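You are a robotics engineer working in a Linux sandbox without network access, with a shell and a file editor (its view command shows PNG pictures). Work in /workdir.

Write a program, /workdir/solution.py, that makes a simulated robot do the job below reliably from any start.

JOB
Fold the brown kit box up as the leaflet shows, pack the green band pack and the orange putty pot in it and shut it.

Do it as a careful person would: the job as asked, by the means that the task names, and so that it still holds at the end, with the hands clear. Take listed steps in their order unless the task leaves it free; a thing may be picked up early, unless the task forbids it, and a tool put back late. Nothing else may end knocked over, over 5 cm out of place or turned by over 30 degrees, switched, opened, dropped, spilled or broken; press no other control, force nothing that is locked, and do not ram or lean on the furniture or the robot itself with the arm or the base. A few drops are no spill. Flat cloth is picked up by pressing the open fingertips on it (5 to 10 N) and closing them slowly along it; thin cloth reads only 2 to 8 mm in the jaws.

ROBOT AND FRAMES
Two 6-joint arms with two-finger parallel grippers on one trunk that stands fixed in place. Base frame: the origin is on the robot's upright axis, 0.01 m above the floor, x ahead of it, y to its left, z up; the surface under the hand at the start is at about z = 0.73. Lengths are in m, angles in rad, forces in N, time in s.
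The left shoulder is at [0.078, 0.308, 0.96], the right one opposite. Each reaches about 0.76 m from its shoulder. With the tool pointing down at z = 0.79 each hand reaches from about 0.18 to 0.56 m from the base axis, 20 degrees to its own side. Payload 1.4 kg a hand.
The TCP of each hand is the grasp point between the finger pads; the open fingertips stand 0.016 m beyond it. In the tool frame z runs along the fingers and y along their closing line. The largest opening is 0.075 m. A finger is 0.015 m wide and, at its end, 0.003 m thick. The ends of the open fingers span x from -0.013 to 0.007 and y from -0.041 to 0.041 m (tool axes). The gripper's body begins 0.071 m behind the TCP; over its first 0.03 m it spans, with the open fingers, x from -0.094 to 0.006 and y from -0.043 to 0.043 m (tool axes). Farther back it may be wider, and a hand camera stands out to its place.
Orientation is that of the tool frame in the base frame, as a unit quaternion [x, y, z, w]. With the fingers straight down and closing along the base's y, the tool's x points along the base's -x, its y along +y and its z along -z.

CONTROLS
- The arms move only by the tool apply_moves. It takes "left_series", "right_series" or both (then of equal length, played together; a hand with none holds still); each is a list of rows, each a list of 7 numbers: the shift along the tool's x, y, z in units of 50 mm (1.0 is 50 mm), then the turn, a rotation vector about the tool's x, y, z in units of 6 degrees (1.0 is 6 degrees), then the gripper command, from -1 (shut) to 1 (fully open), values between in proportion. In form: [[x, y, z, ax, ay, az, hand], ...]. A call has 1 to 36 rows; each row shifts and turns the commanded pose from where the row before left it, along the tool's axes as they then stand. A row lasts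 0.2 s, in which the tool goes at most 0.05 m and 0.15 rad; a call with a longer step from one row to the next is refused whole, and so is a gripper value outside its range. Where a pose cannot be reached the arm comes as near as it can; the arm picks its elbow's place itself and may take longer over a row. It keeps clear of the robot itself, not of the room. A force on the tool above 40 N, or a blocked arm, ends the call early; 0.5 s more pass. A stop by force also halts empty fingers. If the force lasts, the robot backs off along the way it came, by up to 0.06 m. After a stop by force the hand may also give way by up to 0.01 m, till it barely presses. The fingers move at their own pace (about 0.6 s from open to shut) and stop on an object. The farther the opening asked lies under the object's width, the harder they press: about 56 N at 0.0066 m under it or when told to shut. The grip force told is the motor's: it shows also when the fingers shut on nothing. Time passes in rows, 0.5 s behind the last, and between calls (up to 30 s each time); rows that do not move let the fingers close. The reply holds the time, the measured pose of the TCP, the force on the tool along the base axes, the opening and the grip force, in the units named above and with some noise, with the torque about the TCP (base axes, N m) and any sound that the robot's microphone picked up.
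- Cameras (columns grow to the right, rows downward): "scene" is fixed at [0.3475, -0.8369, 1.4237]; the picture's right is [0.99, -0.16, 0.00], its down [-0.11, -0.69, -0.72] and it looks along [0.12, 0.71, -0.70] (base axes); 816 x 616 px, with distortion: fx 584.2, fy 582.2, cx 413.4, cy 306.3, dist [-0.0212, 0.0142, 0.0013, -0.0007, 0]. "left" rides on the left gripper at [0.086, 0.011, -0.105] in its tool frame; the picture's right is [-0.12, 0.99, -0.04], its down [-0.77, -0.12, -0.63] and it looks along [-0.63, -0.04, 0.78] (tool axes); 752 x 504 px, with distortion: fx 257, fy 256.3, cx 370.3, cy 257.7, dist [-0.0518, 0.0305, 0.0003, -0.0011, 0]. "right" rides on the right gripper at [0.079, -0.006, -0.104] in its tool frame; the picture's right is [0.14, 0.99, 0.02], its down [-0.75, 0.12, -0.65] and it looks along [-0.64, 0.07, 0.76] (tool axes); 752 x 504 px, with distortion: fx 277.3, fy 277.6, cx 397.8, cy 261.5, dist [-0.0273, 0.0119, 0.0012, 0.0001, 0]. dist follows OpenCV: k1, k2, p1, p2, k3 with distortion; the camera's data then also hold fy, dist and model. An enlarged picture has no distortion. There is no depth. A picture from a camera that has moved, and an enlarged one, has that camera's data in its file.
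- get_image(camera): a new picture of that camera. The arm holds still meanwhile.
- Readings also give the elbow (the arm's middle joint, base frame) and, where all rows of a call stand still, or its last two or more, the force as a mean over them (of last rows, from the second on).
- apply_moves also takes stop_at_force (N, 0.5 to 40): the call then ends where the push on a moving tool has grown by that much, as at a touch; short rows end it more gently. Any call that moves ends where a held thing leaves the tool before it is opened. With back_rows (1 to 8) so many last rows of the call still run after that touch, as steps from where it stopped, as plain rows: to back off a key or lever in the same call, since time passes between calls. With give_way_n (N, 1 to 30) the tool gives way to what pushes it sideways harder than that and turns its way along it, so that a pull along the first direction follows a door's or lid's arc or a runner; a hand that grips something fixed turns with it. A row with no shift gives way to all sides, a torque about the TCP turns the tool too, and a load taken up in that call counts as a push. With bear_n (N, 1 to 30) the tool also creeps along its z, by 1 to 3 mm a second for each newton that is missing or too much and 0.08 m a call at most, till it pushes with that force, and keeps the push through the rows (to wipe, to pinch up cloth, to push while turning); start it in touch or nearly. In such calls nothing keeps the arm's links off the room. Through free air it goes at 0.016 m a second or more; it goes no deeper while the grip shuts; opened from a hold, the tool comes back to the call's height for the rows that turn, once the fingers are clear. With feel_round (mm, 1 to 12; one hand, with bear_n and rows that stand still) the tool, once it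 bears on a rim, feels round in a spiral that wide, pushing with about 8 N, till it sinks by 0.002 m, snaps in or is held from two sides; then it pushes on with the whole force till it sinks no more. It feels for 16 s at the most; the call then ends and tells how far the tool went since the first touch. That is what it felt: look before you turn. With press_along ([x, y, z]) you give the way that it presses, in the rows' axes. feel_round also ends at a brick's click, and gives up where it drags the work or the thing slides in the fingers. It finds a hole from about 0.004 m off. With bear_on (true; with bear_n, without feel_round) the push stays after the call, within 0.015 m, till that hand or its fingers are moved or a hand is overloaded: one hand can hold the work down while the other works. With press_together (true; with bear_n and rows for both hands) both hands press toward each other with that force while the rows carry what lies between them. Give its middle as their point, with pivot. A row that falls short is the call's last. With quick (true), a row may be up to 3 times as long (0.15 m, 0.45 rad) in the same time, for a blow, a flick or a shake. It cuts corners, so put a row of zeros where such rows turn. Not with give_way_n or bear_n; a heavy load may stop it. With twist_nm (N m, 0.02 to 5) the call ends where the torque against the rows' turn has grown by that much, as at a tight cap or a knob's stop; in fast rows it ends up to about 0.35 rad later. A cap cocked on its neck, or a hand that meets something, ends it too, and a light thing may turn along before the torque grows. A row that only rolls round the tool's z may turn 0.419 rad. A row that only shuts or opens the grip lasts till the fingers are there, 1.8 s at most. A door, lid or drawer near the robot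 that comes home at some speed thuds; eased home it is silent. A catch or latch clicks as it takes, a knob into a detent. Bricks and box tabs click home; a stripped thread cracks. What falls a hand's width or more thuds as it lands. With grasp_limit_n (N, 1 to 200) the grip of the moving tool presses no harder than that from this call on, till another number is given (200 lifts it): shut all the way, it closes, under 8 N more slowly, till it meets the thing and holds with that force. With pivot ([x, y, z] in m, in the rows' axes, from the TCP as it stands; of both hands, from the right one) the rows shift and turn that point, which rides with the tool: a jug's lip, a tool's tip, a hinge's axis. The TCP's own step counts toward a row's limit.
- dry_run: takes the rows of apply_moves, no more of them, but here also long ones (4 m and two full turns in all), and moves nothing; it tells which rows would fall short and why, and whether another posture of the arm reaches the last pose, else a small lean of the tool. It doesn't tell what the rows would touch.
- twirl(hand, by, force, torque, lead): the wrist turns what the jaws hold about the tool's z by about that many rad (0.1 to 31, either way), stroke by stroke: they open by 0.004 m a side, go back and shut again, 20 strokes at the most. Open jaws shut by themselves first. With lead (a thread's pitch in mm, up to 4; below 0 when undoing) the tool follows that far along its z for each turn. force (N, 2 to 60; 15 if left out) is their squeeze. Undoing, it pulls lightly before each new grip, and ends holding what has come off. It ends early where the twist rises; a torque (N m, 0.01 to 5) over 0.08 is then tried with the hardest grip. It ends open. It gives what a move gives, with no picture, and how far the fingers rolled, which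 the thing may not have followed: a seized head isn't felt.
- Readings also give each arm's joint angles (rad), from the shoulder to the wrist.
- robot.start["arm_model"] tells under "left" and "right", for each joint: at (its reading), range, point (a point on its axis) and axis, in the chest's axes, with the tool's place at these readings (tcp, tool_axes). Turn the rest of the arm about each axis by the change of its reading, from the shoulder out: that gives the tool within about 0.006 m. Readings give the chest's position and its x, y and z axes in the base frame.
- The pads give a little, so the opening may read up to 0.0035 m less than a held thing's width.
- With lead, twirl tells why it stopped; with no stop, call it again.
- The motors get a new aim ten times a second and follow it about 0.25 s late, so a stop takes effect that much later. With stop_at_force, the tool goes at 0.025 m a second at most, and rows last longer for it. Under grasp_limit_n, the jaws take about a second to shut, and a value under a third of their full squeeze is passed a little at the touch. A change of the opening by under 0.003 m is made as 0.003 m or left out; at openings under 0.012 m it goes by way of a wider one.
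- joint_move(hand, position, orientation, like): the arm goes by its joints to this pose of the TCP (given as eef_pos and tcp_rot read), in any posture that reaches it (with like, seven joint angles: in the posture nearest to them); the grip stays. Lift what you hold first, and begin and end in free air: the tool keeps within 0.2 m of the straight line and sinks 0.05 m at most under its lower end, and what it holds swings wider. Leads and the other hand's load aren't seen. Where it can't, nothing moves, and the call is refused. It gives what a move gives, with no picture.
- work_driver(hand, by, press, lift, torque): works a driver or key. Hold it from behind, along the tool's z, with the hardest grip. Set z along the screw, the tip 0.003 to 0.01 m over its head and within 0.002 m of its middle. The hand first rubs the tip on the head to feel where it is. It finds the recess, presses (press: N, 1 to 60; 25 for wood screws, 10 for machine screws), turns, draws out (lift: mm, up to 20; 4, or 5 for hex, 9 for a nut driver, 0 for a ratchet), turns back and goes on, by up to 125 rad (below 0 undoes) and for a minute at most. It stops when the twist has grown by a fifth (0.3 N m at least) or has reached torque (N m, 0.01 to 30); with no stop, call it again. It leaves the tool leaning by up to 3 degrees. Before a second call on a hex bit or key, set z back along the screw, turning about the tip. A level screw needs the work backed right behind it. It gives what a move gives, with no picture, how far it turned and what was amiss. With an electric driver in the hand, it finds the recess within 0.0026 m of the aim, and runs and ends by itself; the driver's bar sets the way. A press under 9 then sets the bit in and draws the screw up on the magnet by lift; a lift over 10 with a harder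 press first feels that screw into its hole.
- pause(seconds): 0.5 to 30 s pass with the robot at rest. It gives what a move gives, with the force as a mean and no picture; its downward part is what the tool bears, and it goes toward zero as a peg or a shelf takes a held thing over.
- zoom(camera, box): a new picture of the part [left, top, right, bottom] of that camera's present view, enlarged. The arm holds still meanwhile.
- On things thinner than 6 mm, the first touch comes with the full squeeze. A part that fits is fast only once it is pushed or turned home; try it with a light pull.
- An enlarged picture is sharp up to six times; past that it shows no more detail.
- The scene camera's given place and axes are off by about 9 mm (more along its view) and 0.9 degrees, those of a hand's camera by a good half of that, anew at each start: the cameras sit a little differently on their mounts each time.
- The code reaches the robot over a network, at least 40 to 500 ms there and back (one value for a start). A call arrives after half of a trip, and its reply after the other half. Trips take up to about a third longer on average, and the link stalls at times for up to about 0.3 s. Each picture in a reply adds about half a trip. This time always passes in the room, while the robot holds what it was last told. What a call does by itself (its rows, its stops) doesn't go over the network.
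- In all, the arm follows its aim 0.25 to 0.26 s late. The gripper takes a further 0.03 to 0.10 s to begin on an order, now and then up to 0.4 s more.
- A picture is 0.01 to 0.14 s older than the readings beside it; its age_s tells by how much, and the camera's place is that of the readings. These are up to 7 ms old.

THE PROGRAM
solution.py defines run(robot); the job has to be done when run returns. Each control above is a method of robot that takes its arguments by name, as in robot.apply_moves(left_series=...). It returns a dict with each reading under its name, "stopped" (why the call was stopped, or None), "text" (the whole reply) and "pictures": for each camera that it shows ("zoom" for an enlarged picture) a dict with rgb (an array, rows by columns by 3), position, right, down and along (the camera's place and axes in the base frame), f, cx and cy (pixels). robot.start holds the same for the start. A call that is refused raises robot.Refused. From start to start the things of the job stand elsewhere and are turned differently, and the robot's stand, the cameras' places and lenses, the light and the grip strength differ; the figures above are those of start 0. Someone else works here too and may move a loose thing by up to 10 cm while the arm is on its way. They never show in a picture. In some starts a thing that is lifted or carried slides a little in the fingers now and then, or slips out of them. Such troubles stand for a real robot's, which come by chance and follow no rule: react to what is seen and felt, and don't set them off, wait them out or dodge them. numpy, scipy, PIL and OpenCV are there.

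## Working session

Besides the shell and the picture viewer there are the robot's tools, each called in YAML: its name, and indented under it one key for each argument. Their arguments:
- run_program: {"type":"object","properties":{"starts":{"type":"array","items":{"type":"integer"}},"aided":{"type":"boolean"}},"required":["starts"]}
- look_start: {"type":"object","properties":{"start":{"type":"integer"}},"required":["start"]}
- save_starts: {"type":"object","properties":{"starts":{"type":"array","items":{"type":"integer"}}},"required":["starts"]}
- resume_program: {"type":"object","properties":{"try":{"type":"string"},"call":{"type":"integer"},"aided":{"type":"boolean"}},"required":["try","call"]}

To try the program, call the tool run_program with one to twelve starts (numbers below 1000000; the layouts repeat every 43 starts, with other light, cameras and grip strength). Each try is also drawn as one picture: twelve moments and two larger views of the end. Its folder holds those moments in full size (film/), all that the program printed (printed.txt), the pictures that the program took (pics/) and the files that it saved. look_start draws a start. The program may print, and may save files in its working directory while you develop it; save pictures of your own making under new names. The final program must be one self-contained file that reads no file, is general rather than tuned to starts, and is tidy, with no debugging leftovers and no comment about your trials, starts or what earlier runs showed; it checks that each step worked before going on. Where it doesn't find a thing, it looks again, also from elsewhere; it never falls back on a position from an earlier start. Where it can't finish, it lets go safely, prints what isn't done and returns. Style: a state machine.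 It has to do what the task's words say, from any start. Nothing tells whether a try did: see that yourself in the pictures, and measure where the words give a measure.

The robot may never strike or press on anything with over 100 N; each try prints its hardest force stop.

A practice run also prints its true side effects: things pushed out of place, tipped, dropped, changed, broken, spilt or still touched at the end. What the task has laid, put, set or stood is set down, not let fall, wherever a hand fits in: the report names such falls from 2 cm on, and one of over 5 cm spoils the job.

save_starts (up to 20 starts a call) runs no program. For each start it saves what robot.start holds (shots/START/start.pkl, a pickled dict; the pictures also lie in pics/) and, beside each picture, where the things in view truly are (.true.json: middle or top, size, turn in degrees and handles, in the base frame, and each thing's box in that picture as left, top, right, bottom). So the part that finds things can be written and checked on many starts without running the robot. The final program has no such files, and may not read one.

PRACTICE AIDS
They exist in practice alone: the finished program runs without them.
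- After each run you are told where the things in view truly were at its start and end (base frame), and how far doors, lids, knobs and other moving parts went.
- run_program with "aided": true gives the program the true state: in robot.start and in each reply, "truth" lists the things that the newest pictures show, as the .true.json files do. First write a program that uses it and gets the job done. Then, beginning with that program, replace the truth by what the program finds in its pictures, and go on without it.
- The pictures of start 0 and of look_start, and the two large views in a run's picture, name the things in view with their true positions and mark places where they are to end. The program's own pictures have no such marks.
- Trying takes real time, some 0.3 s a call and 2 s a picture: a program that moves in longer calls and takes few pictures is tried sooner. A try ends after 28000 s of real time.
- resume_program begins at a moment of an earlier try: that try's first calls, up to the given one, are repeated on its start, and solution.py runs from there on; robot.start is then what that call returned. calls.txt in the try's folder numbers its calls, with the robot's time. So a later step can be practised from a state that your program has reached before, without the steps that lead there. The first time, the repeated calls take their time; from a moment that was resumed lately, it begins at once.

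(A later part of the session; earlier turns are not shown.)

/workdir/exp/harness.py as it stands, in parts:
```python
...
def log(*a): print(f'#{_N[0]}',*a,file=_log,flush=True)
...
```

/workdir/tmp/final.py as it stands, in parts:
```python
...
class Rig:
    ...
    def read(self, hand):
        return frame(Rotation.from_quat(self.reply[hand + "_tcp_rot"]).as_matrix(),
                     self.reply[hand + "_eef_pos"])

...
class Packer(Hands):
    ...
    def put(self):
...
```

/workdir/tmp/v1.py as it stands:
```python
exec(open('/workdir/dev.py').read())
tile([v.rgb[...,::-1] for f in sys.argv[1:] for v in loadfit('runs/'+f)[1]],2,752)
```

View /workdir/tmp/m.png

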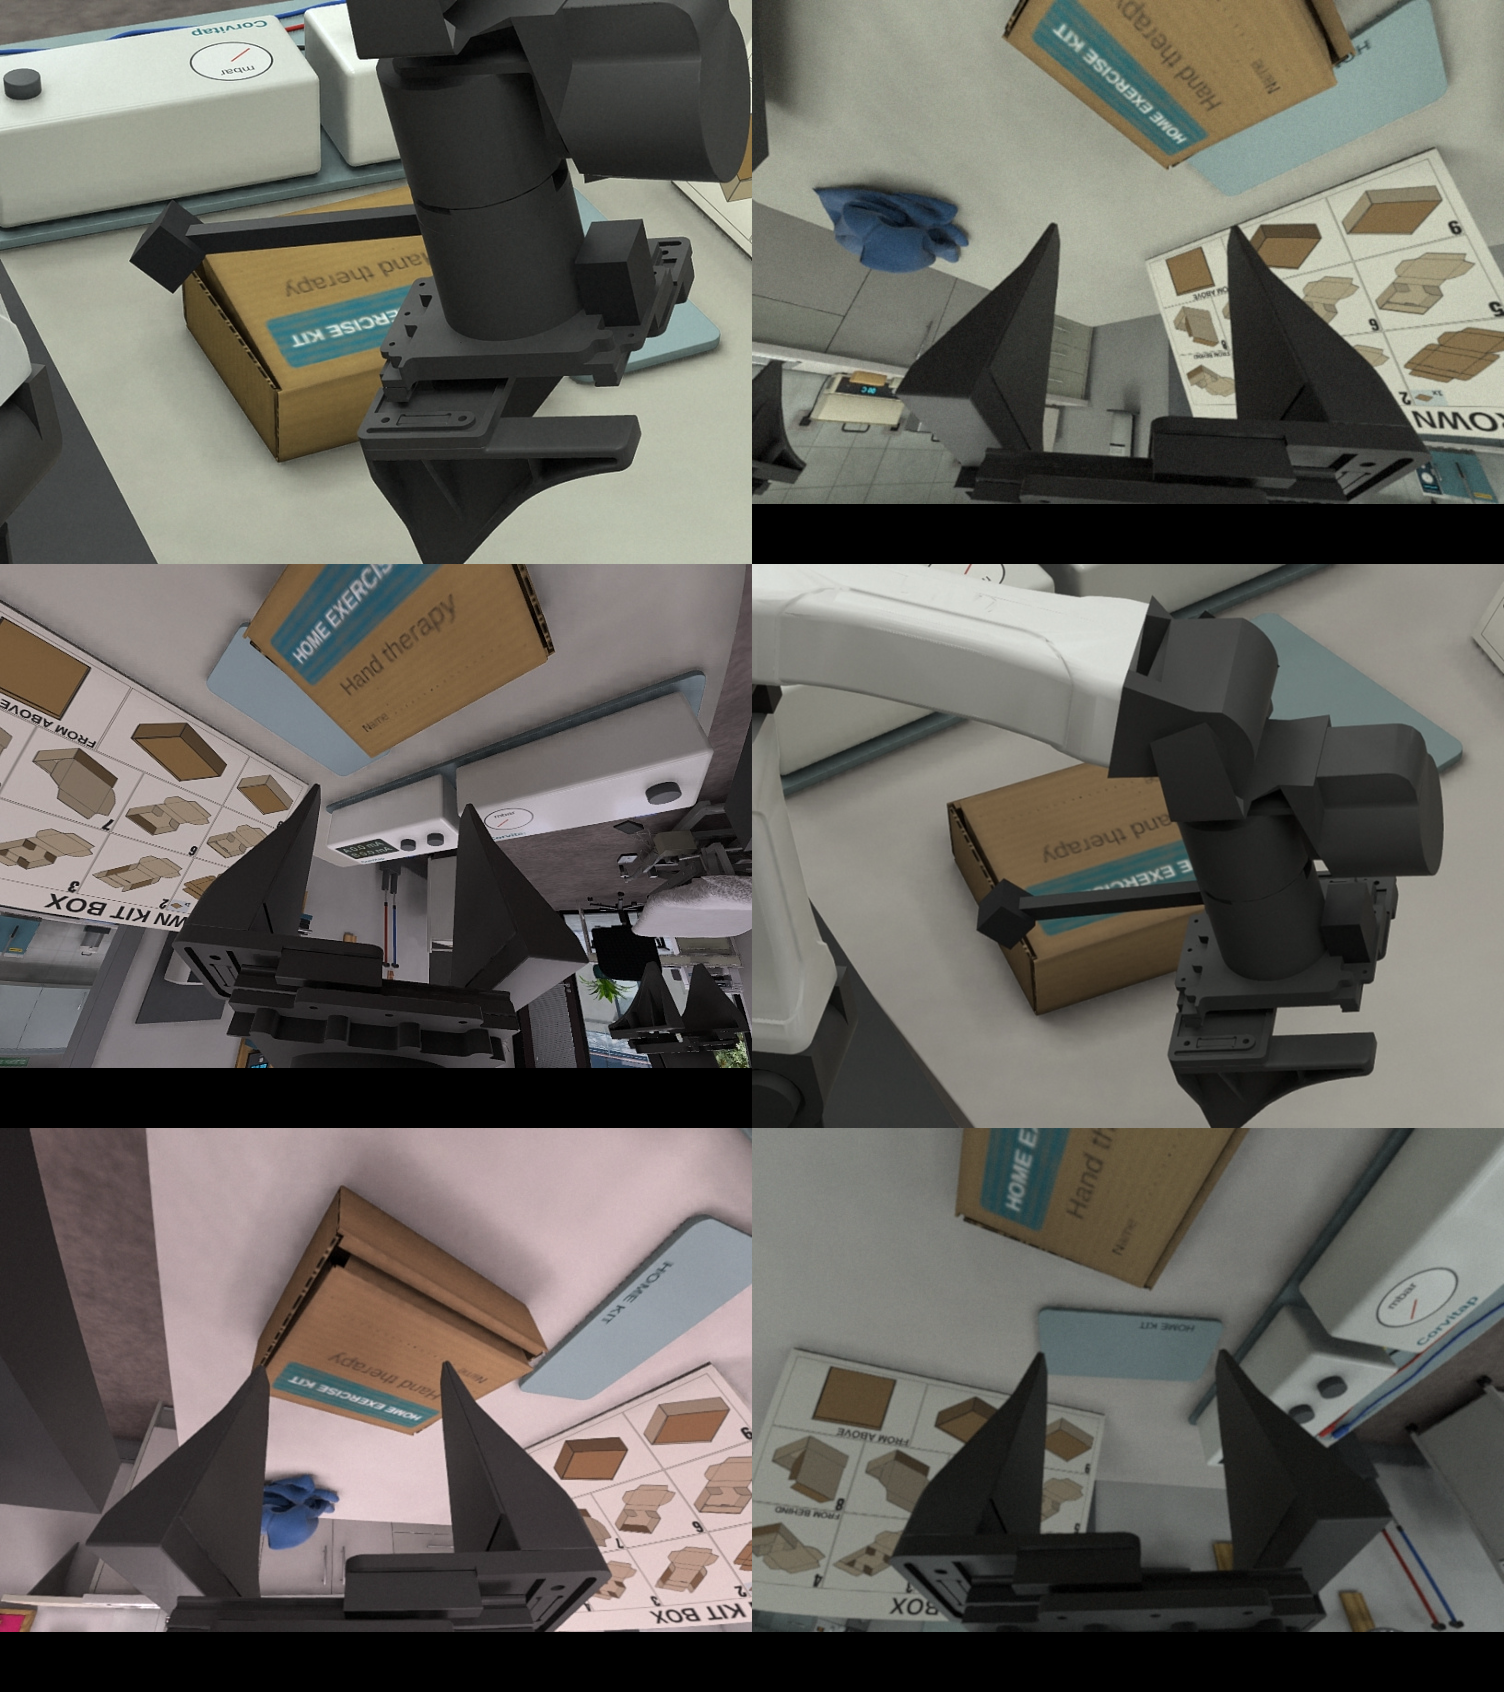

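```bash
cd /workdir && awk -F'[# ]' '$2>=700 && $2<=746' runs/097_start146/log.txt | grep -v ' stand ' | grep 'item\|fit\|Put' | cut -c1-150; grep -n "Item(" src/*.py | cut -c1-220; sed -n '/^class Put/,/^class Nudge/p' src/j_pack.py; sed -n '/^class Packer/,/^class Rehearsal/p' src/j_pack.py
```

```text
#700 fit lr 0.75 [389.  20.] 3 d [8. 1. 2.] 0  rim=81/91 inner=99/88 back=42/41 lid=14/16
#703 item orang 0.92 [560. -48. 749.] 0 [549. -53. 764.] 45.0 0
#703 item green 0.85 [585.  47. 752.] 80 [578.  37. 761.] -100.0 0
#705 item green 0.52 [553.  21. 753.] -6 [578.  37. 761.] -100.0 0
#705 item orang 0.78 [560. -45. 752.] 0 [549. -53. 764.] 45.0 0
#705 planned Put right 41,-2 y1 l23 r0 [17.8 69.9 16.6]
#709 item orang 1.0 [568. -68. 752.] 0 [549. -53. 764.] 45.0 0
#709 roomiest 15.2 1 Put right 41,-4 y-2 l24 r-0 [18.9 66.4 16.1]
#711 item orang 1.0 [569. -71. 751.] 0 [549. -53. 764.] 45.0 0
#718 roomiest 14.3 1 Put right 41,-2 y3 l24 r0 [17.9 70.3 16.5]
#720 fit r 0.66 [388.  17.] 3 d [ 7. -2.  1.] 0  rim=81/91 inner=99/88
#725 item orang 1.0 [428.  15. 745.] 0 [414.  19. 757.] 62.0 0
#729 item green 0.83 [585.  46. 751.] 80 [578.  37. 761.] -100.0 0
#729 planned Put right -25,13 y44 l33 r2 [10.   8.2  0.9]
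#732 item green 0.93 [594.  17. 750.] 78 [578.  37. 761.] -100.0 0
#732 roomiest -0.8 19 Put right -23,17 y35 l35 r2 [ 7.9  7.4 -0.8] ['0:1 p5-near']
#734 item green 1.0 [592.  21. 751.] 78 [578.  37. 761.] -100.0 0
src/i_table.py:248:    return [Item("green band pack", (100, 46, 18), 9, 8, [(-2.5, 2.5, 0), (0, 5, -5)], [(38, 0, 90), (20, 24, 0)]),
src/i_table.py:249:            Item("orange putty pot", (56, 56, 24), 28, 2, [(1.9, -0.95, -0.95), (2.65, -2.65, 0)], [(42, 28, 0)])]
class Put(Plan):
    """Sets a held item down in the box; if the hand leans less than it did, the floor turns it level in the jaws."""

    def __init__(self, item, other, others, hand, taken, about, turn, x, y, lean, roll):
        self.item, self.hand, self.gap, self.tilt = item, hand, item.size[1] + 9 * MM, abs(lean - taken)
        self.place = frame(spin(Z, about + turn), (x, y, HALF_CARD))
        self.local = straddle(lean, roll, self.gap)
        fingers = apply(self.pose(IDENTITY, 0), hand_parts(round(self.gap, 3))[:2].reshape(-1, 3))
        reach = (np.vstack([apply(self.place, item.body), fingers]) @ ROUND.T).max(0)
        apart = max(((apply(place, other.body) @ ROUND.T).min(0) - reach).max() for place in others)
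        self.spare = np.r_[2 * stowed_by(item, self.place), apart - (8 * MM if other.packed is None else 0)]
        self.cost = (self.tilt ** 2 / 40 + roll ** 2 / 4) * MM
        self.text = f"Put {hand} {x*1000:.0f},{y*1000:.0f} y{about+turn:.0f} l{lean:.0f} r{roll:.0f} {self.spare*1000}"

    def __repr__(self):
        return self.text

    def pose(self, box, up):
        along = 0 if self.item.round else apply(self.item.grip, TIP - PINCH * Z)[0]
        return box @ self.place @ shifted(self.local, along * X + up * Z)

    def hover(self, box):
        return self.pose(box, 0.075 + 0.7 * self.item.size[0] * np.sin(np.radians(self.tilt)))

    def stands(self, box):
        return [(pose, self.gap, ()) for pose in (self.pose(box, 2 * MM), self.pose(box, 0.04), self.hover(box))]


class Packer(Hands):
    """Finds the items, takes them and sets them down in the box."""

    def __init__(self, robot):
        super().__init__(robot)
        self.items, self.map, self.taken = make_items(), None, None

    @property
    def loose(self):
        return [item for item in self.items if item.packed is None]

    def sight(self, item, views):
        """Takes in where these views show an item lying; tells whether they do."""
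        pose, share = max((item.find(self.belief, self.map, view) for view in views), key=lambda found: found[1])
        report_item(item, pose, share)
        if share > 0.6:
            if item.pose is not None and pose[:3, 0] @ item.pose[:3, 0] < 0:
                pose = pose @ frame(spin(Z, 180))
            item.pose, self.obstacles[item.name] = pose, apply(pose, item.bulk)
            item.leaning, place = item.propped, inverse(self.belief.box) @ pose
            if self.locked and not item.fallen and stowed_by(item, place).min() > -4 * MM:
                item.packed = place
                del self.obstacles[item.name]
        return share > 0.6

    def seek(self, item):
        """Looks for an item where it was last seen, and then all over the table."""
        centre = self.belief.box[:3, 3]
        targets = [] if item.pose is None else [item.pose[:3, 3]]
        for target in targets + [centre + way for way in (0.15 * X, 0 * X, 0.12 * X - 0.15 * Y)]:
            for hand, turn in itertools.product(HANDS[::1 if target[1] > -0.05 else -1], (0, 45)):
                with contextlib.suppress(NoRoom):
                    view = self.peer(hand, target, turn)
                    for other in self.loose:
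                        if other is not item:
                            self.sight(other, [view])
                    if self.sight(item, [view]):
                        return
        raise Trouble("the %s is not to be seen" % item.name)

    def peer(self, hand, target, turn=0):
        self.park(OTHER[hand])
        self.travel(hand, self.viewpoint(hand, target, turn, 0, 0.13), OPEN)
        return self.picture(hand)

    def takes(self, item):
        found = []
        for hand in HANDS:
            way = (item.pose[:3, 3] - SHOULDER[hand])[:2]
            far = np.interp(np.linalg.norm(way), (0.5, 0.7), (0, 1))
            if item.round:
                ends, turn, along = [bearing_of(way) - bearing_of(item.pose[:3, 0])], 100 - 75 * far, 9 * MM
                asides = [0 * X, 0.06 * heading(120), 0.06 * heading(-120)]
            else:
                ends, turn, along = (0, 180), 22, 32 * MM
                asides = np.outer((0, 35, 85, 130, -40), -np.sign(item.pose[0, 1]) * item.pose[:3, 1] * MM)
            found += self.families(Take, (item, self.belief.box, hand), [ends, asides],
                                   [(-turn, turn), (45 * far - 10, 55), (-10, 10), (-along, 0), (13 * MM, 22 * MM)])
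        return found

    def puts(self, take):
        other, = (each for each in self.items if each is not take.item)
        others = [other.packed] if other.packed is not None else other.berths
        return self.families(Put, (take.item, other, others, take.hand, take.lean), [(-90, -45, 0, 45, 90) * 2],
                             [(-25, 25), (-0.05, 0.05), (-0.038, 0.038), (-15, 35), (-8, 8)])

    def choose_for(self, item, families):
        """The best plan for handling an item, which does not count as being in the way itself."""
        obstacles = self.obstacles
        self.obstacles = {name: piece for name, piece in obstacles.items() if name != item.name}
        self.obstacles.update({other.name: apply(self.belief.box @ other.packed, other.body)
                               for other in self.items if other.packed is not None})
        try:
            return self.choose(families)[0]
        finally:
            self.obstacles = obstacles

    def way_to_fetch(self, item):
        """A plan that takes an item so that it can be put into the box, or first draws it aside for that."""
        def nudging(kind, aside):
            return self.choose_for(item, self.families(kind, (item, aside), [HANDS * 2], [(-40, 40), (-90, 90), (15, 62)]))

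        if item.propped:
            return nudging(Flatten, 0.035 * item.levelling)
        take = self.choose_for(item, self.takes(item))
        item.grip = shifted(straddle(take.lean, 0, 0), take.along * X + 2 * MM * Z)
        self.choose_for(item, self.puts(take))
        return nudging(Nudge, take.aside) if take.aside.any() else take

    def fetch(self, item):
        """Takes or nudges an item; plans anew where the hand, once over it, sees it lie elsewhere."""
        for _ in range(3):
            plan = self.way_to_fetch(item)
            hand, expected = plan.hand, plan.pose(0.05)
            self.park(OTHER[hand])
            self.travel(hand, expected, plan.gap)
            if not self.sight(item, [self.picture(hand)]):
                break
            if np.linalg.norm(apply(plan.pose(0.05), WRIST) - apply(expected, WRIST)) < 0.02:
                trim = (self.land(hand, plan.pose(0)) - plan.pose(0))[:3, 3]
                return self.nudge(plan, trim) if plan.aside.any() else self.take(plan, trim)
        raise Trouble("the %s is no longer where it was" % item.name)

    def nudge(self, nudge, trim):
        nudge.item.leaning = False
        *path, away = (shifted(pose, trim) for pose in nudge.path())
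        self.move(nudge.hand, [*(pressing(nudge.hand, pose, -nudge.force * Z) for pose in path), away], 0.006)

    def take(self, take, trim):
        hand, item = take.hand, take.item
        self.move(hand, [shifted(take.pose(2.5 * MM), trim), SHUT, SHUT], 0.01, grasp_limit_n=14)
        self.where(hand)
        if not -6 * MM < self.gap(hand) - item.size[1] < 9 * MM:
            raise Trouble("the jaws have missed the %s" % item.name)
        self.taken = take
        del self.obstacles[item.name]
        self.move(hand, [take.pose(0.05)], 0.02)

    def carrying(self, hand):
        return bool(self.taken) and self.taken.hand == hand and self.gap(hand) > self.taken.item.size[1] / 2

    def carry(self, goal):
        hand, item = self.taken.hand, self.taken.item
        space = self.space(hand)
        space.load = apply(inverse(item.grip), block(*zip(item.body.min(0) - 8 * MM, item.body.max(0) + 8 * MM)))[None]
        self.move(hand, space.route(self.aim(hand), goal, self.gap(hand)), 0.03)
        self.anchor(hand)

    def check_grip(self):
        """Sees how the item now sits in the jaws, and where the box is below it."""
        hand, item = self.taken.hand, self.taken.item
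        view = self.picture(hand)
        camera, (rays, plain) = self.belief.camera(view)[0], item.rays(view)
        if not self.carrying(hand):
            raise Trouble("the %s has slipped out of the jaws" % item.name)
        pose = self.pose(hand) @ inverse(item.grip)
        own = unit(rays) @ unit(apply(inverse(camera), pose[:3, 3])) > 0.8
        if own.any():
            seen, share = item.fit(camera, rays[own], plain[own], [pose], (0.012, 0.001, 0.004, 0.02, 0.15, 0.02))
            log('in hand', round(share, 2), (inverse(pose) @ seen)[:3, 3] * 1000, np.degrees(rotvec((inverse(pose) @ seen)[:3, :3])))
            pose = seen if share > 0.3 else pose
        item.grip = inverse(pose) @ self.pose(hand)
        view.hide([apply(inverse(camera) @ pose, item.body[::5])])
        self.take_in([view], {})

    def put(self):
        hand, item, belief = self.taken.hand, self.taken.item, self.belief
        put, = self.choose(self.puts(self.taken))
        self.carry(put.hover(belief.box))
        self.check_grip()
        trim = self.settle(hand, put.hover(belief.box))
        self.set_down(shifted(put.pose(belief.box, 0), trim), put.gap, 0.075)
        item.pose = belief.box @ put.place
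        if not self.sight(item, [self.picture(hand)]):
            self.seek(item)

    def set_down(self, pose, gap, lift):
        hand = self.taken.hand
        self.move(hand, [shifted(pose, 1.5 * MM * Z)], 0.01, stop_at_force=GUARD)
        self.where(hand)
        self.taken.item.fallen, self.taken = not self.carrying(hand), None
        self.move(hand, [gap, gap, gap, shifted(pose, lift * Z)], 0.015)


class Rehearsal(Packer):
    """Plans a step, up to its first move, for the box at a stand; notes the plans and their room."""

    def __init__(self, hands, stand, step):
        vars(self).update(vars(hands), belief=copy.deepcopy(hands.belief), stand=stand, plans=[], room=np.inf)
        self.elsewhere = (stand != hands.belief.stand).any()
        if self.elsewhere:
            self.hold = None
            self.belief.expect_box(*stand, MM, 1)
        with contextlib.suppress(Trouble):
            step(self)

    def choose(self, *search):
        room, plans = roomiest(*search)
        self.room = min(self.room, room)
        self.plans.append(plans)
        return plans or self.travel()

    @property
    def strain(self):
        return sum(plan.cost for plans in self.plans for plan in plans or ()) - 20 * min(self.room, ENOUGH)

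    def travel(self, *_):
        raise Trouble("a rehearsal makes no moves")

    move = travel
class Packer(Hands):
    """Finds the items, takes them and sets them down in the box."""

    def __init__(self, robot):
        super().__init__(robot)
        self.items, self.map, self.taken = make_items(), None, None

    @property
    def loose(self):
        return [item for item in self.items if item.packed is None]

    def sight(self, item, views):
        """Takes in where these views show an item lying; tells whether they do."""
        pose, share = max((item.find(self.belief, self.map, view) for view in views), key=lambda found: found[1])
        report_item(item, pose, share)
        if share > 0.6:
            if item.pose is not None and pose[:3, 0] @ item.pose[:3, 0] < 0:
                pose = pose @ frame(spin(Z, 180))
            item.pose, self.obstacles[item.name] = pose, apply(pose, item.bulk)
            item.leaning, place = item.propped, inverse(self.belief.box) @ pose
            if self.locked and not item.fallen and stowed_by(item, place).min() > -4 * MM:
                item.packed = place
                del self.obstacles[item.name]
        return share > 0.6

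    def seek(self, item):
        """Looks for an item where it was last seen, and then all over the table."""
        centre = self.belief.box[:3, 3]
        targets = [] if item.pose is None else [item.pose[:3, 3]]
        for target in targets + [centre + way for way in (0.15 * X, 0 * X, 0.12 * X - 0.15 * Y)]:
            for hand, turn in itertools.product(HANDS[::1 if target[1] > -0.05 else -1], (0, 45)):
                with contextlib.suppress(NoRoom):
                    view = self.peer(hand, target, turn)
                    for other in self.loose:
                        if other is not item:
                            self.sight(other, [view])
                    if self.sight(item, [view]):
                        return
        raise Trouble("the %s is not to be seen" % item.name)

    def peer(self, hand, target, turn=0):
        self.park(OTHER[hand])
        self.travel(hand, self.viewpoint(hand, target, turn, 0, 0.13), OPEN)
        return self.picture(hand)

    def takes(self, item):
        found = []
        for hand in HANDS:
            way = (item.pose[:3, 3] - SHOULDER[hand])[:2]
            far = np.interp(np.linalg.norm(way), (0.5, 0.7), (0, 1))
            if item.round:
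                ends, turn, along = [bearing_of(way) - bearing_of(item.pose[:3, 0])], 100 - 75 * far, 9 * MM
                asides = [0 * X, 0.06 * heading(120), 0.06 * heading(-120)]
            else:
                ends, turn, along = (0, 180), 22, 32 * MM
                asides = np.outer((0, 35, 85, 130, -40), -np.sign(item.pose[0, 1]) * item.pose[:3, 1] * MM)
            found += self.families(Take, (item, self.belief.box, hand), [ends, asides],
                                   [(-turn, turn), (45 * far - 10, 55), (-10, 10), (-along, 0), (13 * MM, 22 * MM)])
        return found

    def puts(self, take):
        other, = (each for each in self.items if each is not take.item)
        others = [other.packed] if other.packed is not None else other.berths
        return self.families(Put, (take.item, other, others, take.hand, take.lean), [(-90, -45, 0, 45, 90) * 2],
                             [(-25, 25), (-0.05, 0.05), (-0.038, 0.038), (-15, 35), (-8, 8)])

    def choose_for(self, item, families):
        """The best plan for handling an item, which does not count as being in the way itself."""
        obstacles = self.obstacles
        self.obstacles = {name: piece for name, piece in obstacles.items() if name != item.name}
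        self.obstacles.update({other.name: apply(self.belief.box @ other.packed, other.body)
                               for other in self.items if other.packed is not None})
        try:
            return self.choose(families)[0]
        finally:
            self.obstacles = obstacles

    def way_to_fetch(self, item):
        """A plan that takes an item so that it can be put into the box, or first draws it aside for that."""
        def nudging(kind, aside):
            return self.choose_for(item, self.families(kind, (item, aside), [HANDS * 2], [(-40, 40), (-90, 90), (15, 62)]))

        if item.propped:
            return nudging(Flatten, 0.035 * item.levelling)
        take = self.choose_for(item, self.takes(item))
        item.grip = shifted(straddle(take.lean, 0, 0), take.along * X + 2 * MM * Z)
        self.choose_for(item, self.puts(take))
        return nudging(Nudge, take.aside) if take.aside.any() else take

    def fetch(self, item):
        """Takes or nudges an item; plans anew where the hand, once over it, sees it lie elsewhere."""
        for _ in range(3):
            plan = self.way_to_fetch(item)
            hand, expected = plan.hand, plan.pose(0.05)
            self.park(OTHER[hand])
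            self.travel(hand, expected, plan.gap)
            if not self.sight(item, [self.picture(hand)]):
                break
            if np.linalg.norm(apply(plan.pose(0.05), WRIST) - apply(expected, WRIST)) < 0.02:
                trim = (self.land(hand, plan.pose(0)) - plan.pose(0))[:3, 3]
                return self.nudge(plan, trim) if plan.aside.any() else self.take(plan, trim)
        raise Trouble("the %s is no longer where it was" % item.name)

    def nudge(self, nudge, trim):
        nudge.item.leaning = False
        *path, away = (shifted(pose, trim) for pose in nudge.path())
        self.move(nudge.hand, [*(pressing(nudge.hand, pose, -nudge.force * Z) for pose in path), away], 0.006)

    def take(self, take, trim):
        hand, item = take.hand, take.item
        self.move(hand, [shifted(take.pose(2.5 * MM), trim), SHUT, SHUT], 0.01, grasp_limit_n=14)
        self.where(hand)
        if not -6 * MM < self.gap(hand) - item.size[1] < 9 * MM:
            raise Trouble("the jaws have missed the %s" % item.name)
        self.taken = take
        del self.obstacles[item.name]
        self.move(hand, [take.pose(0.05)], 0.02)

    def carrying(self, hand):
        return bool(self.taken) and self.taken.hand == hand and self.gap(hand) > self.taken.item.size[1] / 2

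    def carry(self, goal):
        hand, item = self.taken.hand, self.taken.item
        space = self.space(hand)
        space.load = apply(inverse(item.grip), block(*zip(item.body.min(0) - 8 * MM, item.body.max(0) + 8 * MM)))[None]
        self.move(hand, space.route(self.aim(hand), goal, self.gap(hand)), 0.03)
        self.anchor(hand)

    def check_grip(self):
        """Sees how the item now sits in the jaws, and where the box is below it."""
        hand, item = self.taken.hand, self.taken.item
        view = self.picture(hand)
        camera, (rays, plain) = self.belief.camera(view)[0], item.rays(view)
        if not self.carrying(hand):
            raise Trouble("the %s has slipped out of the jaws" % item.name)
        pose = self.pose(hand) @ inverse(item.grip)
        own = unit(rays) @ unit(apply(inverse(camera), pose[:3, 3])) > 0.8
        if own.any():
            seen, share = item.fit(camera, rays[own], plain[own], [pose], (0.012, 0.001, 0.004, 0.02, 0.15, 0.02))
            log('in hand', round(share, 2), (inverse(pose) @ seen)[:3, 3] * 1000, np.degrees(rotvec((inverse(pose) @ seen)[:3, :3])))
            pose = seen if share > 0.3 else pose
        item.grip = inverse(pose) @ self.pose(hand)
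        view.hide([apply(inverse(camera) @ pose, item.body[::5])])
        self.take_in([view], {})

    def put(self):
        hand, item, belief = self.taken.hand, self.taken.item, self.belief
        put, = self.choose(self.puts(self.taken))
        self.carry(put.hover(belief.box))
        self.check_grip()
        trim = self.settle(hand, put.hover(belief.box))
        self.set_down(shifted(put.pose(belief.box, 0), trim), put.gap, 0.075)
        item.pose = belief.box @ put.place
        if not self.sight(item, [self.picture(hand)]):
            self.seek(item)

    def set_down(self, pose, gap, lift):
        hand = self.taken.hand
        self.move(hand, [shifted(pose, 1.5 * MM * Z)], 0.01, stop_at_force=GUARD)
        self.where(hand)
        self.taken.item.fallen, self.taken = not self.carrying(hand), None
        self.move(hand, [gap, gap, gap, shifted(pose, lift * Z)], 0.015)


class Rehearsal(Packer):
```

```bash
cd /workdir && sed -n '1,/^class Put/p' src/j_pack.py; sed -n '175,246p' src/i_table.py; ls runs/097_start146 runs/097_start146/film | grep -v 'ck[0-9]\|fit[0-9]' | tr '\n' ' '; ls runs/097_start146/pics | tail -50 | tr '\n' ' '
```

```text
# ----------------------------------------------------------------------------
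# Packing
# ----------------------------------------------------------------------------

STOWAGE = np.array([78, 65]) * MM
PINCH = 11 * MM


def stowed_by(item, place):
    """How far an item at this place in the box keeps from where wings and flap come down."""
    return STOWAGE - np.abs(apply(place, item.body)[:, :2]).max(0)


def straddle(lean, roll, gap):
    """The tool with its lowest fingertip on the ground and the middle of its pads over the origin."""
    rot = spin(Y, -lean) @ DOWN
    pose = frame(spin(X, roll)) @ tip_pose(rot[:, 2] * 9 * MM, rot, TIP - 4 * MM * X * (1 - abs(rot[2, 0])))
    return shifted(pose, -min(apply(pose, lowest_tip(rot, side * gap / 2))[2] for side in SIGNS) * Z)


class Take(Plan):
    """The jaws take an item by its sides, after it has been drawn aside; closing, they turn it square."""

    touching = ("flat",)

    def __init__(self, item, box, hand, end, aside, turn, lean, roll, along, slack):
        self.item, self.hand, self.aside, self.lean, self.along = item, hand, aside, lean, along
        askew = 0 if item.round else abs(turn)
        self.gap = min(item.size[1] + slack + 0.55 * MM * askew, OPEN)
        aside = aside @ item.pose[:3, :3]
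        self.local = frame(spin(Z, end), aside) @ frame(spin(Z, turn), along * X) @ straddle(lean, roll, self.gap)
        points = apply(self.local, [TIP + side * self.gap / 2 * Y for side in (0, *SIGNS)])
        if aside.any():
            points = np.vstack([points, item.body + aside])
        outside = (np.abs(apply(inverse(box) @ item.pose, points)) - PANELS["floor"].outline.max(0))[:, :2].max(1)
        self.spare = [(outside * np.sign(outside[0])).min() - (15 * MM if aside.any() else 4 * MM)]
        self.cost = (lean ** 2 / 130 + roll ** 2 / 8 + askew ** 2 / 15 + 3.5 * np.linalg.norm(aside / MM) ** 0.5) * MM
        self.cost += 0.2 * (along / item.size[0]) ** 2 + 2 * (22 * MM - slack)
        self.text = f"Take {hand} {item.name[:5]} e{end:.0f} s{(aside[:2]*1000).round()} t{turn:.0f} l{lean:.0f} r{roll:.0f} a{along*1000:.0f} g{self.gap*1000:.0f}"

    def __repr__(self):
        return self.text

    def pose(self, up):
        return shifted(self.item.pose @ self.local, up * Z)

    def stands(self, box):
        return [(self.pose(up), self.gap, ()) for up in (3 * MM, 0.05)]


class Nudge(Plan):
    """Shut fingertips feel for the top of an item, go down behind it and draw it to where it can be taken."""

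    touching, gap, force = ("flat",), SHUT, 0

    def __init__(self, item, aside, hand, veer, turn, lean):
        self.hand, self.item, self.aside = hand, item, aside
        bearing = bearing_of(self.item.pose[:3, 3] - SHOULDER[hand]) + veer
        self.rot = attitude(bearing + turn, bearing + 180, lean)
        self.berth = (9 + 7.5 * max(self.rot[:, 2] @ unit(aside) / self.rot[2, 2], 0)) * MM
        self.cost = (lean ** 2 / 130 + turn ** 2 / 400) * MM
        self.text = f"Nudge {hand} v{veer:.0f} t{turn:.0f} l{lean:.0f}"

    def __repr__(self):
        return self.text

    def pose(self, up, way=0):
        return tip_pose(apply(self.item.pose, (self.item.size[2] + up) * Z) + way, self.rot, lowest_tip(self.rot))

    def path(self):
        behind, low = -unit(self.aside) * (self.item.size[1] / 2 + self.berth), -0.66 * self.item.size[2]
        end = behind + self.aside + unit(self.aside) * 6 * MM
        return [self.pose(*key) for key in ((8 * MM, 0), (8 * MM, behind), (low, behind), (low, end), (0.04, end))]

    def stands(self, box):
        return [(pose, SHUT, ()) for pose in (self.pose(0.05), *self.path())]


class Flatten(Nudge):
    """Shut fingertips bear on an item that does not lie level, and draw it along."""

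    force = 4

    def pose(self, up, way=0):
        item = self.item
        body = apply(item.pose, item.body)
        middle = body.mean(0)
        top = min(item.size[2] / 2 / abs(item.pose[2, 2]), body[:, 2].max() - middle[2])
        sunk = min(middle[2] + top - body[:, 2].min() - item.size[2], np.linalg.norm(way) / 3)
        return tip_pose(middle + (top + up - sunk) * Z + way, self.rot, lowest_tip(self.rot))

    def path(self):
        return [self.pose(*key) for key in ((-MM, 0), (-MM, self.aside), (0.05, self.aside))]


class Put(Plan):
    @property
    def propped(self):
        return abs(self.pose[2, 2]) < 0.98

    @property
    def levelling(self):
        """The way in which to draw it when it is not level: off its prop, or from its edge onto its base."""
        normal = self.pose[:3, 2] * np.sign(self.pose[2, 2])
        return unit(normal * [1, 1, 0]) * (-1 if self.round and normal[2] < 0.45 else 1)

    def rays(self, view):
        """The camera's rays that show its colour, and which of them are in plain sight."""
        colour = np.log(view.smooth)
        colour -= np.median(colour[colour[..., 2] >= np.percentile(colour[..., 2], 90)], 0)
        strength = ((colour @ self.tint.T).min(2) * (view.smooth.max(2) > 35)).astype(np.float32)
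        broad = cv2.morphologyEx(strength, cv2.MORPH_OPEN, np.ones((5, 5)))
        labels = cv2.connectedComponents((strength > np.clip(broad + 0.15, 0.25, 1)).astype(np.uint8))[1]
        pixels = np.argwhere(np.isin(labels, labels[broad > 1.1]))[:, ::-1]
        if not len(pixels):
            return np.zeros((0, 3)), np.zeros(0, bool)
        flat = cv2.undistortPoints(((pixels - view.centre) / view.focal)[:, None], np.eye(3), view.dist)[:, 0]
        return np.c_[flat, np.ones(len(flat))], view.inside(pixels) & (view.hidden[pixels[:, 1], pixels[:, 0]] == 0)

    def fit(self, camera, rays, plain, guesses, spreads):
        """The pose near a guess, and as low as it, whose outline best matches the rays, and the share that matches."""
        reach = rays @ ROUND.T
        plain, reach = plain[reach.argmax(0)], reach.max(0)

        def misses(change, guess):
            body = apply(guess @ twist(change * spreads), self.body)
            raised = body[:, 2].min() - apply(guess, self.body)[:, 2].min()
            body = apply(inverse(camera), body)
            depth = np.maximum(body[:, 2:], 0.01)
            off = ((body / depth @ ROUND.T).max(0) - reach)[plain] / (0.004 + MM / depth.mean())
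            return np.r_[change, raised / (4 * MM), np.sign(off) * np.sqrt(np.log1p(off ** 2))]

        result, guess = min(((least_squares(misses, np.zeros(6), max_nfev=40, args=(guess,)), guess)
                             for guess in guesses), key=lambda found: found[0].cost)
        share = (np.abs(result.fun[7:]) < 1.35).sum() / (0.6 * plain.sum() + 0.4 * len(ROUND))
        return guess @ twist(result.x * spreads), share

    def tipped(self, pose, bearing, tilt):
        """A level pose tipped towards a bearing, with its lowest point at the same height."""
        tipped = frame(spin(heading(bearing + 90), tilt) @ pose[:3, :3], pose[:3, 3])
        return shifted(tipped, (pose[2, 3] - apply(tipped, self.body)[:, 2].min()) * Z)

    def find(self, belief, table_map, view):
        """Its pose where a view shows it lying, and how much of its outline matches."""
        camera = belief.camera(view)[0]
        rays, plain = self.rays(view)
        ways = rays @ camera[:3, :3].T
        spots = camera[:3, 3] + ways * ((belief.box[2, 3] + self.size[2] - camera[2, 3]) / np.minimum(ways[:, 2:], -0.01))
        on_table = (table_map.before_fence(spots) > -0.03) & (table_map.support(spots) > 0)
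        on_table &= np.linalg.norm((spots - (0.5, -0.1, 0))[:, :2], axis=1) < 0.42
        if on_table.sum() < 60:
            return None, 0
        own = on_table & (np.linalg.norm(spots - np.median(spots[on_table], 0), axis=1) < self.size[0] + 0.02)
        middle = np.append(cv2.minAreaRect(spots[own if own.any() else on_table, :2].astype(np.float32))[0], belief.box[2, 3])
        in_box = (np.abs(apply(inverse(belief.box), middle)) < 0.08).all()
        middle[2] += HALF_CARD if in_box else MAT * (table_map.clearance(middle[None])[0] < 0.01) - HALF_CARD
        guesses = [frame(spin(Z, yaw), middle) for yaw in range(0, 1 if self.round else 180, 30)]
        fit = functools.partial(self.fit, camera, rays[own], plain[own])
        level, share = fit(guesses, (0.03, 0.03, 0.002, 0.002, 0.002, 0 if self.round else 0.6))
        if self.fallen:
            lying = frame(level[:3, :3], (*level[:2, 3], middle[2]))
            guesses = [self.tipped(lying, bearing, tilt) for bearing in range(0, 360, 60) for tilt in (25, 70)]
            pose, better = fit(guesses, (0.03, 0.03, 0.03, 0.3, 0.3, 0.3))
            if better > share + (-0.05 if self.leaning else 0.15) and pose[2, 2] < 0.98:
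                return pose, better
        return level, share


runs/097_start146: calls.txt film film.png log.txt pics printed.txt solution.py  runs/097_start146/film: 00_0s.png 01_56s.png 02_113s.png 03_195s.png 04_315s.png 05_488s.png 06_684s.png 07_894s.png 08_1105s.png 09_1362s.png 10_1686s.png 11_2076s.png 840_right.json 840_right.png 844_left.json 844_left.png 846_left.json 846_left.png 849_left.json 849_left.png 851_left.json 851_left.png 858_left.json 858_left.png 860_left.json 860_left.png 868_zoom.json 868_zoom.png 870_left.json 870_left.png 873_right.json 873_right.png 875_zoom.json 875_zoom.png 877_left.json 877_left.png 880_right.json 880_right.png 883_zoom.json 883_zoom.png 885_left.json 885_left.png 888_right.json 888_right.png 890_zoom.json 890_zoom.png 892_left.json 892_left.png 895_right.json 895_right.png 898_zoom.json 898_zoom.png 900_left.json 900_left.png 903_right.json 903_right.png 905_zoom.json 905_zoom.png 907_left.json 907_left.png 910_right.json 910_right.png 
```

```bash
cd /workdir && rm -f tmp/m.png; python3 tmp/v1.py 097_start146/fit757.pkl 097_start146/fit766.pkl 097_start146/fit783.pkl 097_start131/fit712.pkl
```

```text
(no output)
```

View /workdir/tmp/m.png

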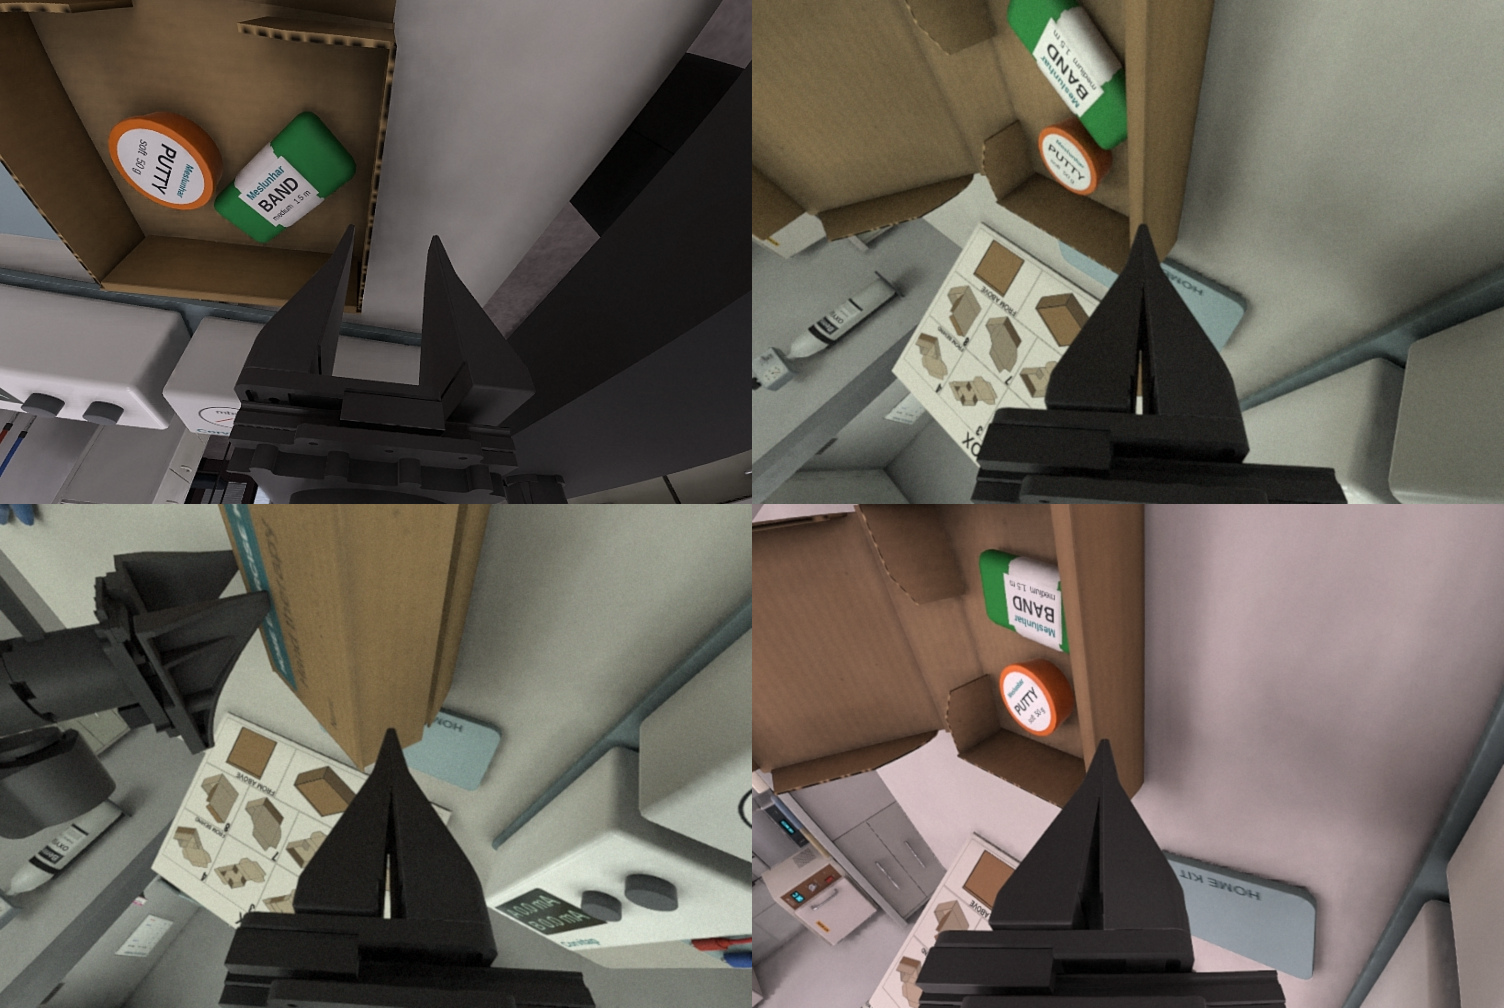

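```bash
cd /workdir && cat > tmp/pp.py <<'E'
import sys,glob,re
import numpy as np
num=lambda s:np.array([float(x) for x in s.split()])
def ext(name,c,yaw):
    a=np.radians(yaw);e=np.array([28,28]) if name=='orang' else np.array([50*abs(np.cos(a))+23*abs(np.sin(a)),50*abs(np.sin(a))+23*abs(np.cos(a))]);return np.abs(c)+e
def loc(p,b,y):
    a=np.radians(y);d=p[:2]-b[:2];return np.array([d@(np.cos(a),np.sin(a)),d@(-np.sin(a),np.cos(a))])
for r in sys.argv[1:]:
  for d in sorted(glob.glob(f'runs/{r}_*'),key=lambda s:int(s.split('start')[1])):
    out=[];put=None;W={};fin=''
    for l in open(d+'/log.txt'):
        for k,v in re.findall(r' (nw|fw)=\S*/(\d+)',l): W[k]=v
        m=re.search(r'fit \w+ \S+ \[(.*?)\] (\S+) d \[(.*?)\] (\S+)',l)
        if m: B=num(m[1]);Y=float(m[2]);TB=B-num(m[3])[:2];TY=Y-float(m[4])
        m=re.search(r'roomiest (\S+) \S+ Put (\w)\w+ (\S+) y(\S+) l(\S+)',l)
        if m: put=m;out.append('')
        m=re.search(r'item (\w+) (\S+) \[(.*?)\] (\S+) \[(.*?)\] (\S+)',l)
        if m and put and float(m[2])>.6:
            c=loc(num(m[3]),B,Y);t=loc(num(m[5]),TB,TY)
            if abs(c).max()<80:
                out[-1]=f'{m[1][0]} {put[2]} rm{float(put[1]):.0f} {put[3]},{put[4]} ->{t[0]:.0f},{t[1]:.0f} seen'+'%.0f,%.0f'%tuple(ext(m[1],c,float(m[4])-Y))+' true%.0f,%.0f'%tuple(ext(m[1],t,float(m[6])-TY));put=None
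        m=re.search(r'A back=(\d+) lid=(\d+)',l)
        if m: fin=int(m[1])+int(m[2])
    if out: print(d[5:].replace('_start',':'),W.get('nw'),W.get('fw'),' | '.join(out),fin)
E
python3 tmp/pp.py 094 096 097
```

```text
094:49 93 98 o r rm9 40,-2,-1 ->31,0 seen62,29 true59,28 | g l rm5 -35,3,-96 ->-38,5 seen71,56 true71,59 182
094:50 94 92 o r rm16 41,-2,1 ->31,0 seen62,28 true59,28 | g l rm4 -34,6,-94 ->-32,12 seen60,62 true57,63 183
094:52 93 92 o r rm9 39,-7,-6 ->34,-6 seen65,36 true62,34 | g r rm-1 -23,17,35 ->-25,16 seen72,71 true78,67 183
094:55 94 96 o l rm9 -33,-5,-3 ->-29,-9 seen53,37 true57,37 112
094:64 91 91 o r rm7 39,-7,-9 ->29,-7 seen61,36 true57,35 | g l rm4 -35,6,-95 ->-34,11 seen63,53 true62,63 182
094:65 96 93 o r rm11 36,-0,20 ->27,1 seen62,30 true55,29 | g r rm4 -36,10,93 ->-35,2 seen61,54 true63,55 183
094:66 94 97  | o r rm8 41,-2,10 ->38,-2 seen69,30 true66,30 | g r rm2 -22,-10,-70 ->-28,-2 seen65,63 true67,56 183
094:67 93 99 o r rm15 40,-3,4 ->32,-3 seen64,32 true60,31 | g r rm2 -31,-8,-86 ->-32,1 seen60,58 true59,52 183
094:69 95 95 g l rm6 -28,-7,-55 ->-34,-2 seen81,58 true83,56 | o l rm10 43,1,3 ->36,-2 seen67,29 true64,30 183
094:70 93 95 g l rm7 -33,9,-91 ->-34,15 seen61,64 true61,66 | o l rm8 36,1,10 ->28,0 seen60,28 true56,28 183
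094:95 94 99 o r rm10 40,-8,-8 ->36,-7 seen68,34 true64,35 | g r rm0 -22,17,35 ->-23,18 seen73,67 true76,67 183
094:106 95 94 o r rm7 40,-6,-8 ->34,-3 seen68,34 true62,31 | g l rm8 -31,7,-96 ->-32,14 seen62,56 true60,66 183
096:87 95 100 o r rm16 41,-5,-0 ->34,-3 seen67,33 true62,31 | g l rm6 -32,-5,-95 ->-32,-1 seen67,58 true68,55 183
096:97 96 99 o r rm14 41,-2,3 ->32,-1 seen67,30 true60,29 | g l rm7 -32,6,-96 ->-31,-5 seen73,62 true71,60 182
096:99 98 99 o r rm8 41,-1,0 ->33,6 seen64,28 true61,34 | g l rm6 -34,3,-97 ->-30,5 seen66,68 true63,59 182
096:100 94 95 o r rm17 -41,-4,-2 ->-53,-2 seen76,33 true81,30 | g r rm12 27,5,-75 ->24,10 seen64,61 true63,65 183
096:102 92 94 o r rm14 39,-4,-2 ->26,-1 seen63,32 true54,29 | g r rm4 -36,9,96 ->-39,0 seen70,54 true70,54 182
096:111 96 99 o r rm13 -38,-5,-2 ->-46,-7 seen69,33 true74,35 | g r rm6 33,-5,-66 ->33,-6 seen76,57 true76,61 183
096:114 94 100 o r rm7 40,-6,-6 ->35,-3 seen65,29 true63,31 | g r rm6 -34,9,-91 ->-32,13 seen57,62 true56,63 183
096:115 93 93 o r rm13 38,-4,-1 ->28,-2 seen60,31 true56,30 | g r rm-4 -27,15,44 ->-30,15 seen78,69 true82,67 182
096:138 95 98 o r rm10 40,-5,-6 ->32,-3 seen65,33 true60,31 |  | g r rm2 -28,-8,-82 ->-28,-0 seen57,57 true58,53 183
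096:149 93 94  | o r rm6 38,-7,-13 ->26,-0 seen61,33 true54,28 |  | g l rm4 -35,-1,-95 ->-37,4 seen66,61 true63,55 183
097:86 89 91 o r rm14 42,-2,-0 ->35,-1 seen68,30 true63,29 |  | g r rm0 -28,-6,-63 ->-32,0 seen75,56 true76,55 183
097:93 97 93 o r rm14 39,-5,-1 ->35,-4 seen67,32 true63,32 | g r rm7 -32,10,91 ->-32,3 seen58,52 true57,54 183
097:131 94 92 o r rm10 40,-4,-6 ->31,-2 seen63,31 true59,30 | g l rm6 -34,7,-94 ->-32,17 seen62,70 true62,70 176
097:132 97 97 o l rm3 28,-9,0 ->22,-13 seen55,40 true50,41 | g l rm2 -37,7,-95 ->-37,11 seen70,64 true70,64 183
097:133 95 98 o r rm6 40,-1,-1 ->36,4 seen68,29 true64,32 | g r rm5 -28,-7,-84 ->-28,-3 seen62,57 true59,56 183
097:134 95 99 o l rm12 40,-7,-4 ->33,-7 seen65,34 true61,35 | g l rm6 -33,7,-91 ->-33,13 seen56,63 true56,63 183
097:137 95 91 o r rm12 -37,1,-0 ->-43,4 seen69,31 true71,32 |  | g r rm5 32,-3,-64 ->34,7 seen73,56 true77,62 182
097:139 93 100 o r rm7 41,-0,-1 ->40,-2 seen71,30 true68,30 |  |  | g r rm6 -27,-6,-80 ->-28,-3 seen62,58 true59,56 183
097:144 94 91 o r rm8 37,1,20 ->30,2 seen64,30 true58,30 | g l rm5 -34,6,-94 ->-36,17 seen69,60 true66,69 183
097:146 98 91  | o r rm14 41,-2,3 ->33,-2 seen68,32 true61,30 |  | g r rm-0 -24,13,44 ->-26,13 seen76,66 true78,65 172
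097:147 96 98 o r rm14 41,-1,-0 ->35,0 seen68,28 true63,28 | g r rm3 -29,-7,-80 ->-33,3 seen66,54 true67,56 183
097:148 93 95 g l rm7 32,9,-87 ->29,15 seen54,66 true54,66 | o l rm10 -32,-4,-4 ->-45,-1 seen68,28 true73,29 183
```

```bash
cd /workdir && cat > tmp/pq.py <<'E'
exec(open('tmp/pp.py').read().split('for r in sys')[0])
R=[]
for r in sys.argv[1:]:
  for d in sorted(glob.glob(f'runs/{r}_*')):
    put=None
    for l in open(d+'/log.txt'):
        m=re.search(r'fit \w+ \S+ \[(.*?)\] (\S+) d \[(.*?)\] (\S+)',l)
        if m: B=num(m[1]);Y=float(m[2]);TB=B-num(m[3])[:2];TY=Y-float(m[4])
        m=re.search(r'Take .* l(\S+) r\S+ a(\S+) g',l)
        if m: tl=float(m[1]);al=float(m[2])
        m=re.search(r'in hand (\S+) \[(.*?)\]',l)
        if m: ih=num(m[2])[0]
        m=re.search(r'roomiest (\S+) \S+ Put (\w)\w+ (\S+) y(\S+) l(\S+)',l)
        if m: put=m
        m=re.search(r'item (\w+) (\S+) \[(.*?)\] (\S+) \[(.*?)\] (\S+)',l)
        if m and put and float(m[2])>.6:
            c=loc(num(m[3]),B,Y);t=loc(num(m[5]),TB,TY);p=num(put[3].replace(',',' '));y=float(put[4])
            if abs(c).max()<80:
                R.append((m[1][0]=='g',tl,float(put[5]),ih,*loc(t,p,y),*loc(t,c,y),(float(m[6])-TY-y+90)%180-90,(float(m[6])-TY-float(m[4])+Y+90)%180-90));put=None
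R=np.array(R);np.set_printoptions(precision=1,suppress=True,linewidth=200)
print('take put inhand  true-plan(x,y) true-seen(x,y) yaw-plan yaw-seen')
for g in (0,1):
  for lo,hi in ((-20,20),(20,24),(24,28),(28,32),(32,40)):
    S=R[(R[:,0]==g)&(R[:,2]>=lo)&(R[:,2]<hi)]
    if len(S): print(g,len(S),S[:,1:].mean(0),S[:,4:].std(0))
E
python3 tmp/pq.py 086 087 088 089 090 091 092 093 094 096 097 2>&1 | tail -12; grep -n "^AMPLE\|^TIGHT\|^ENOUGH\|AMPLE, " src/e_room.py | head -3
```

```text
take put inhand  true-plan(x,y) true-seen(x,y) yaw-plan yaw-seen
0 20 [10.5  9.6 -1.8 -8.2  0.7 -4.4 -0.  -3.4  2.8] [ 3.4  1.8  1.9  1.7 46.6 50.3]
0 11 [ 21.7  22.1  -1.3  -7.4   1.   -4.    0.5 -28.1 -41.6] [ 2.9  1.2  1.6  1.7 37.3 33.1]
0 30 [33.4 26.1 -1.  -6.7  1.2 -4.1  0.8 -6.8  2.4] [ 2.9  1.9  1.7  1.7 44.8 52.6]
0 9 [42.9 28.2  2.7 -8.3  1.5 -4.   1.3 10.8 11.3] [ 4.9  3.1  4.5  2.8 38.8 43.1]
0 10 [46.9 34.9  6.3 -3.5 -1.4 -5.9 -0.  20.3 14.1] [ 5.5  2.   2.   1.1 45.9 51.4]
1 28 [12.6  9.4  0.7 -6.3 -0.4 -1.9  0.5  0.9  0.2] [2.6 1.9 2.9 1.2 2.7 0.8]
1 10 [24.6 21.3 -0.8 -7.3  5.2 -3.9  0.2  1.1 -0.7] [ 6.3 16.5  3.7  1.5 19.1  1. ]
1 11 [33.5 25.9 -1.1 -6.2  1.  -4.4  1.3 -0.5 -0.7] [5.8 2.3 3.1 2.3 5.3 1.3]
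1 10 [35.6 29.5  1.4 -5.  -0.5 -2.9 -0.1  0.3  0. ] [4.  1.4 3.7 0.9 4.4 0.9]
1 17 [42.8 34.4 -1.9 -4.3 -0.2 -2.5  0.8 -0.6 -0.2] [4.4 2.  4.5 1.7 5.7 1.1]
9:AMPLE, ENOUGH, TIGHT, HOPELESS = 20 * MM, 3 * MM, -4.5 * MM, -60 * MM
167:        self.misfit = np.r_[0.08 * np.maximum(1 - rooms / AMPLE, 0) ** 2, np.sqrt(np.add(costs, MM))]
```

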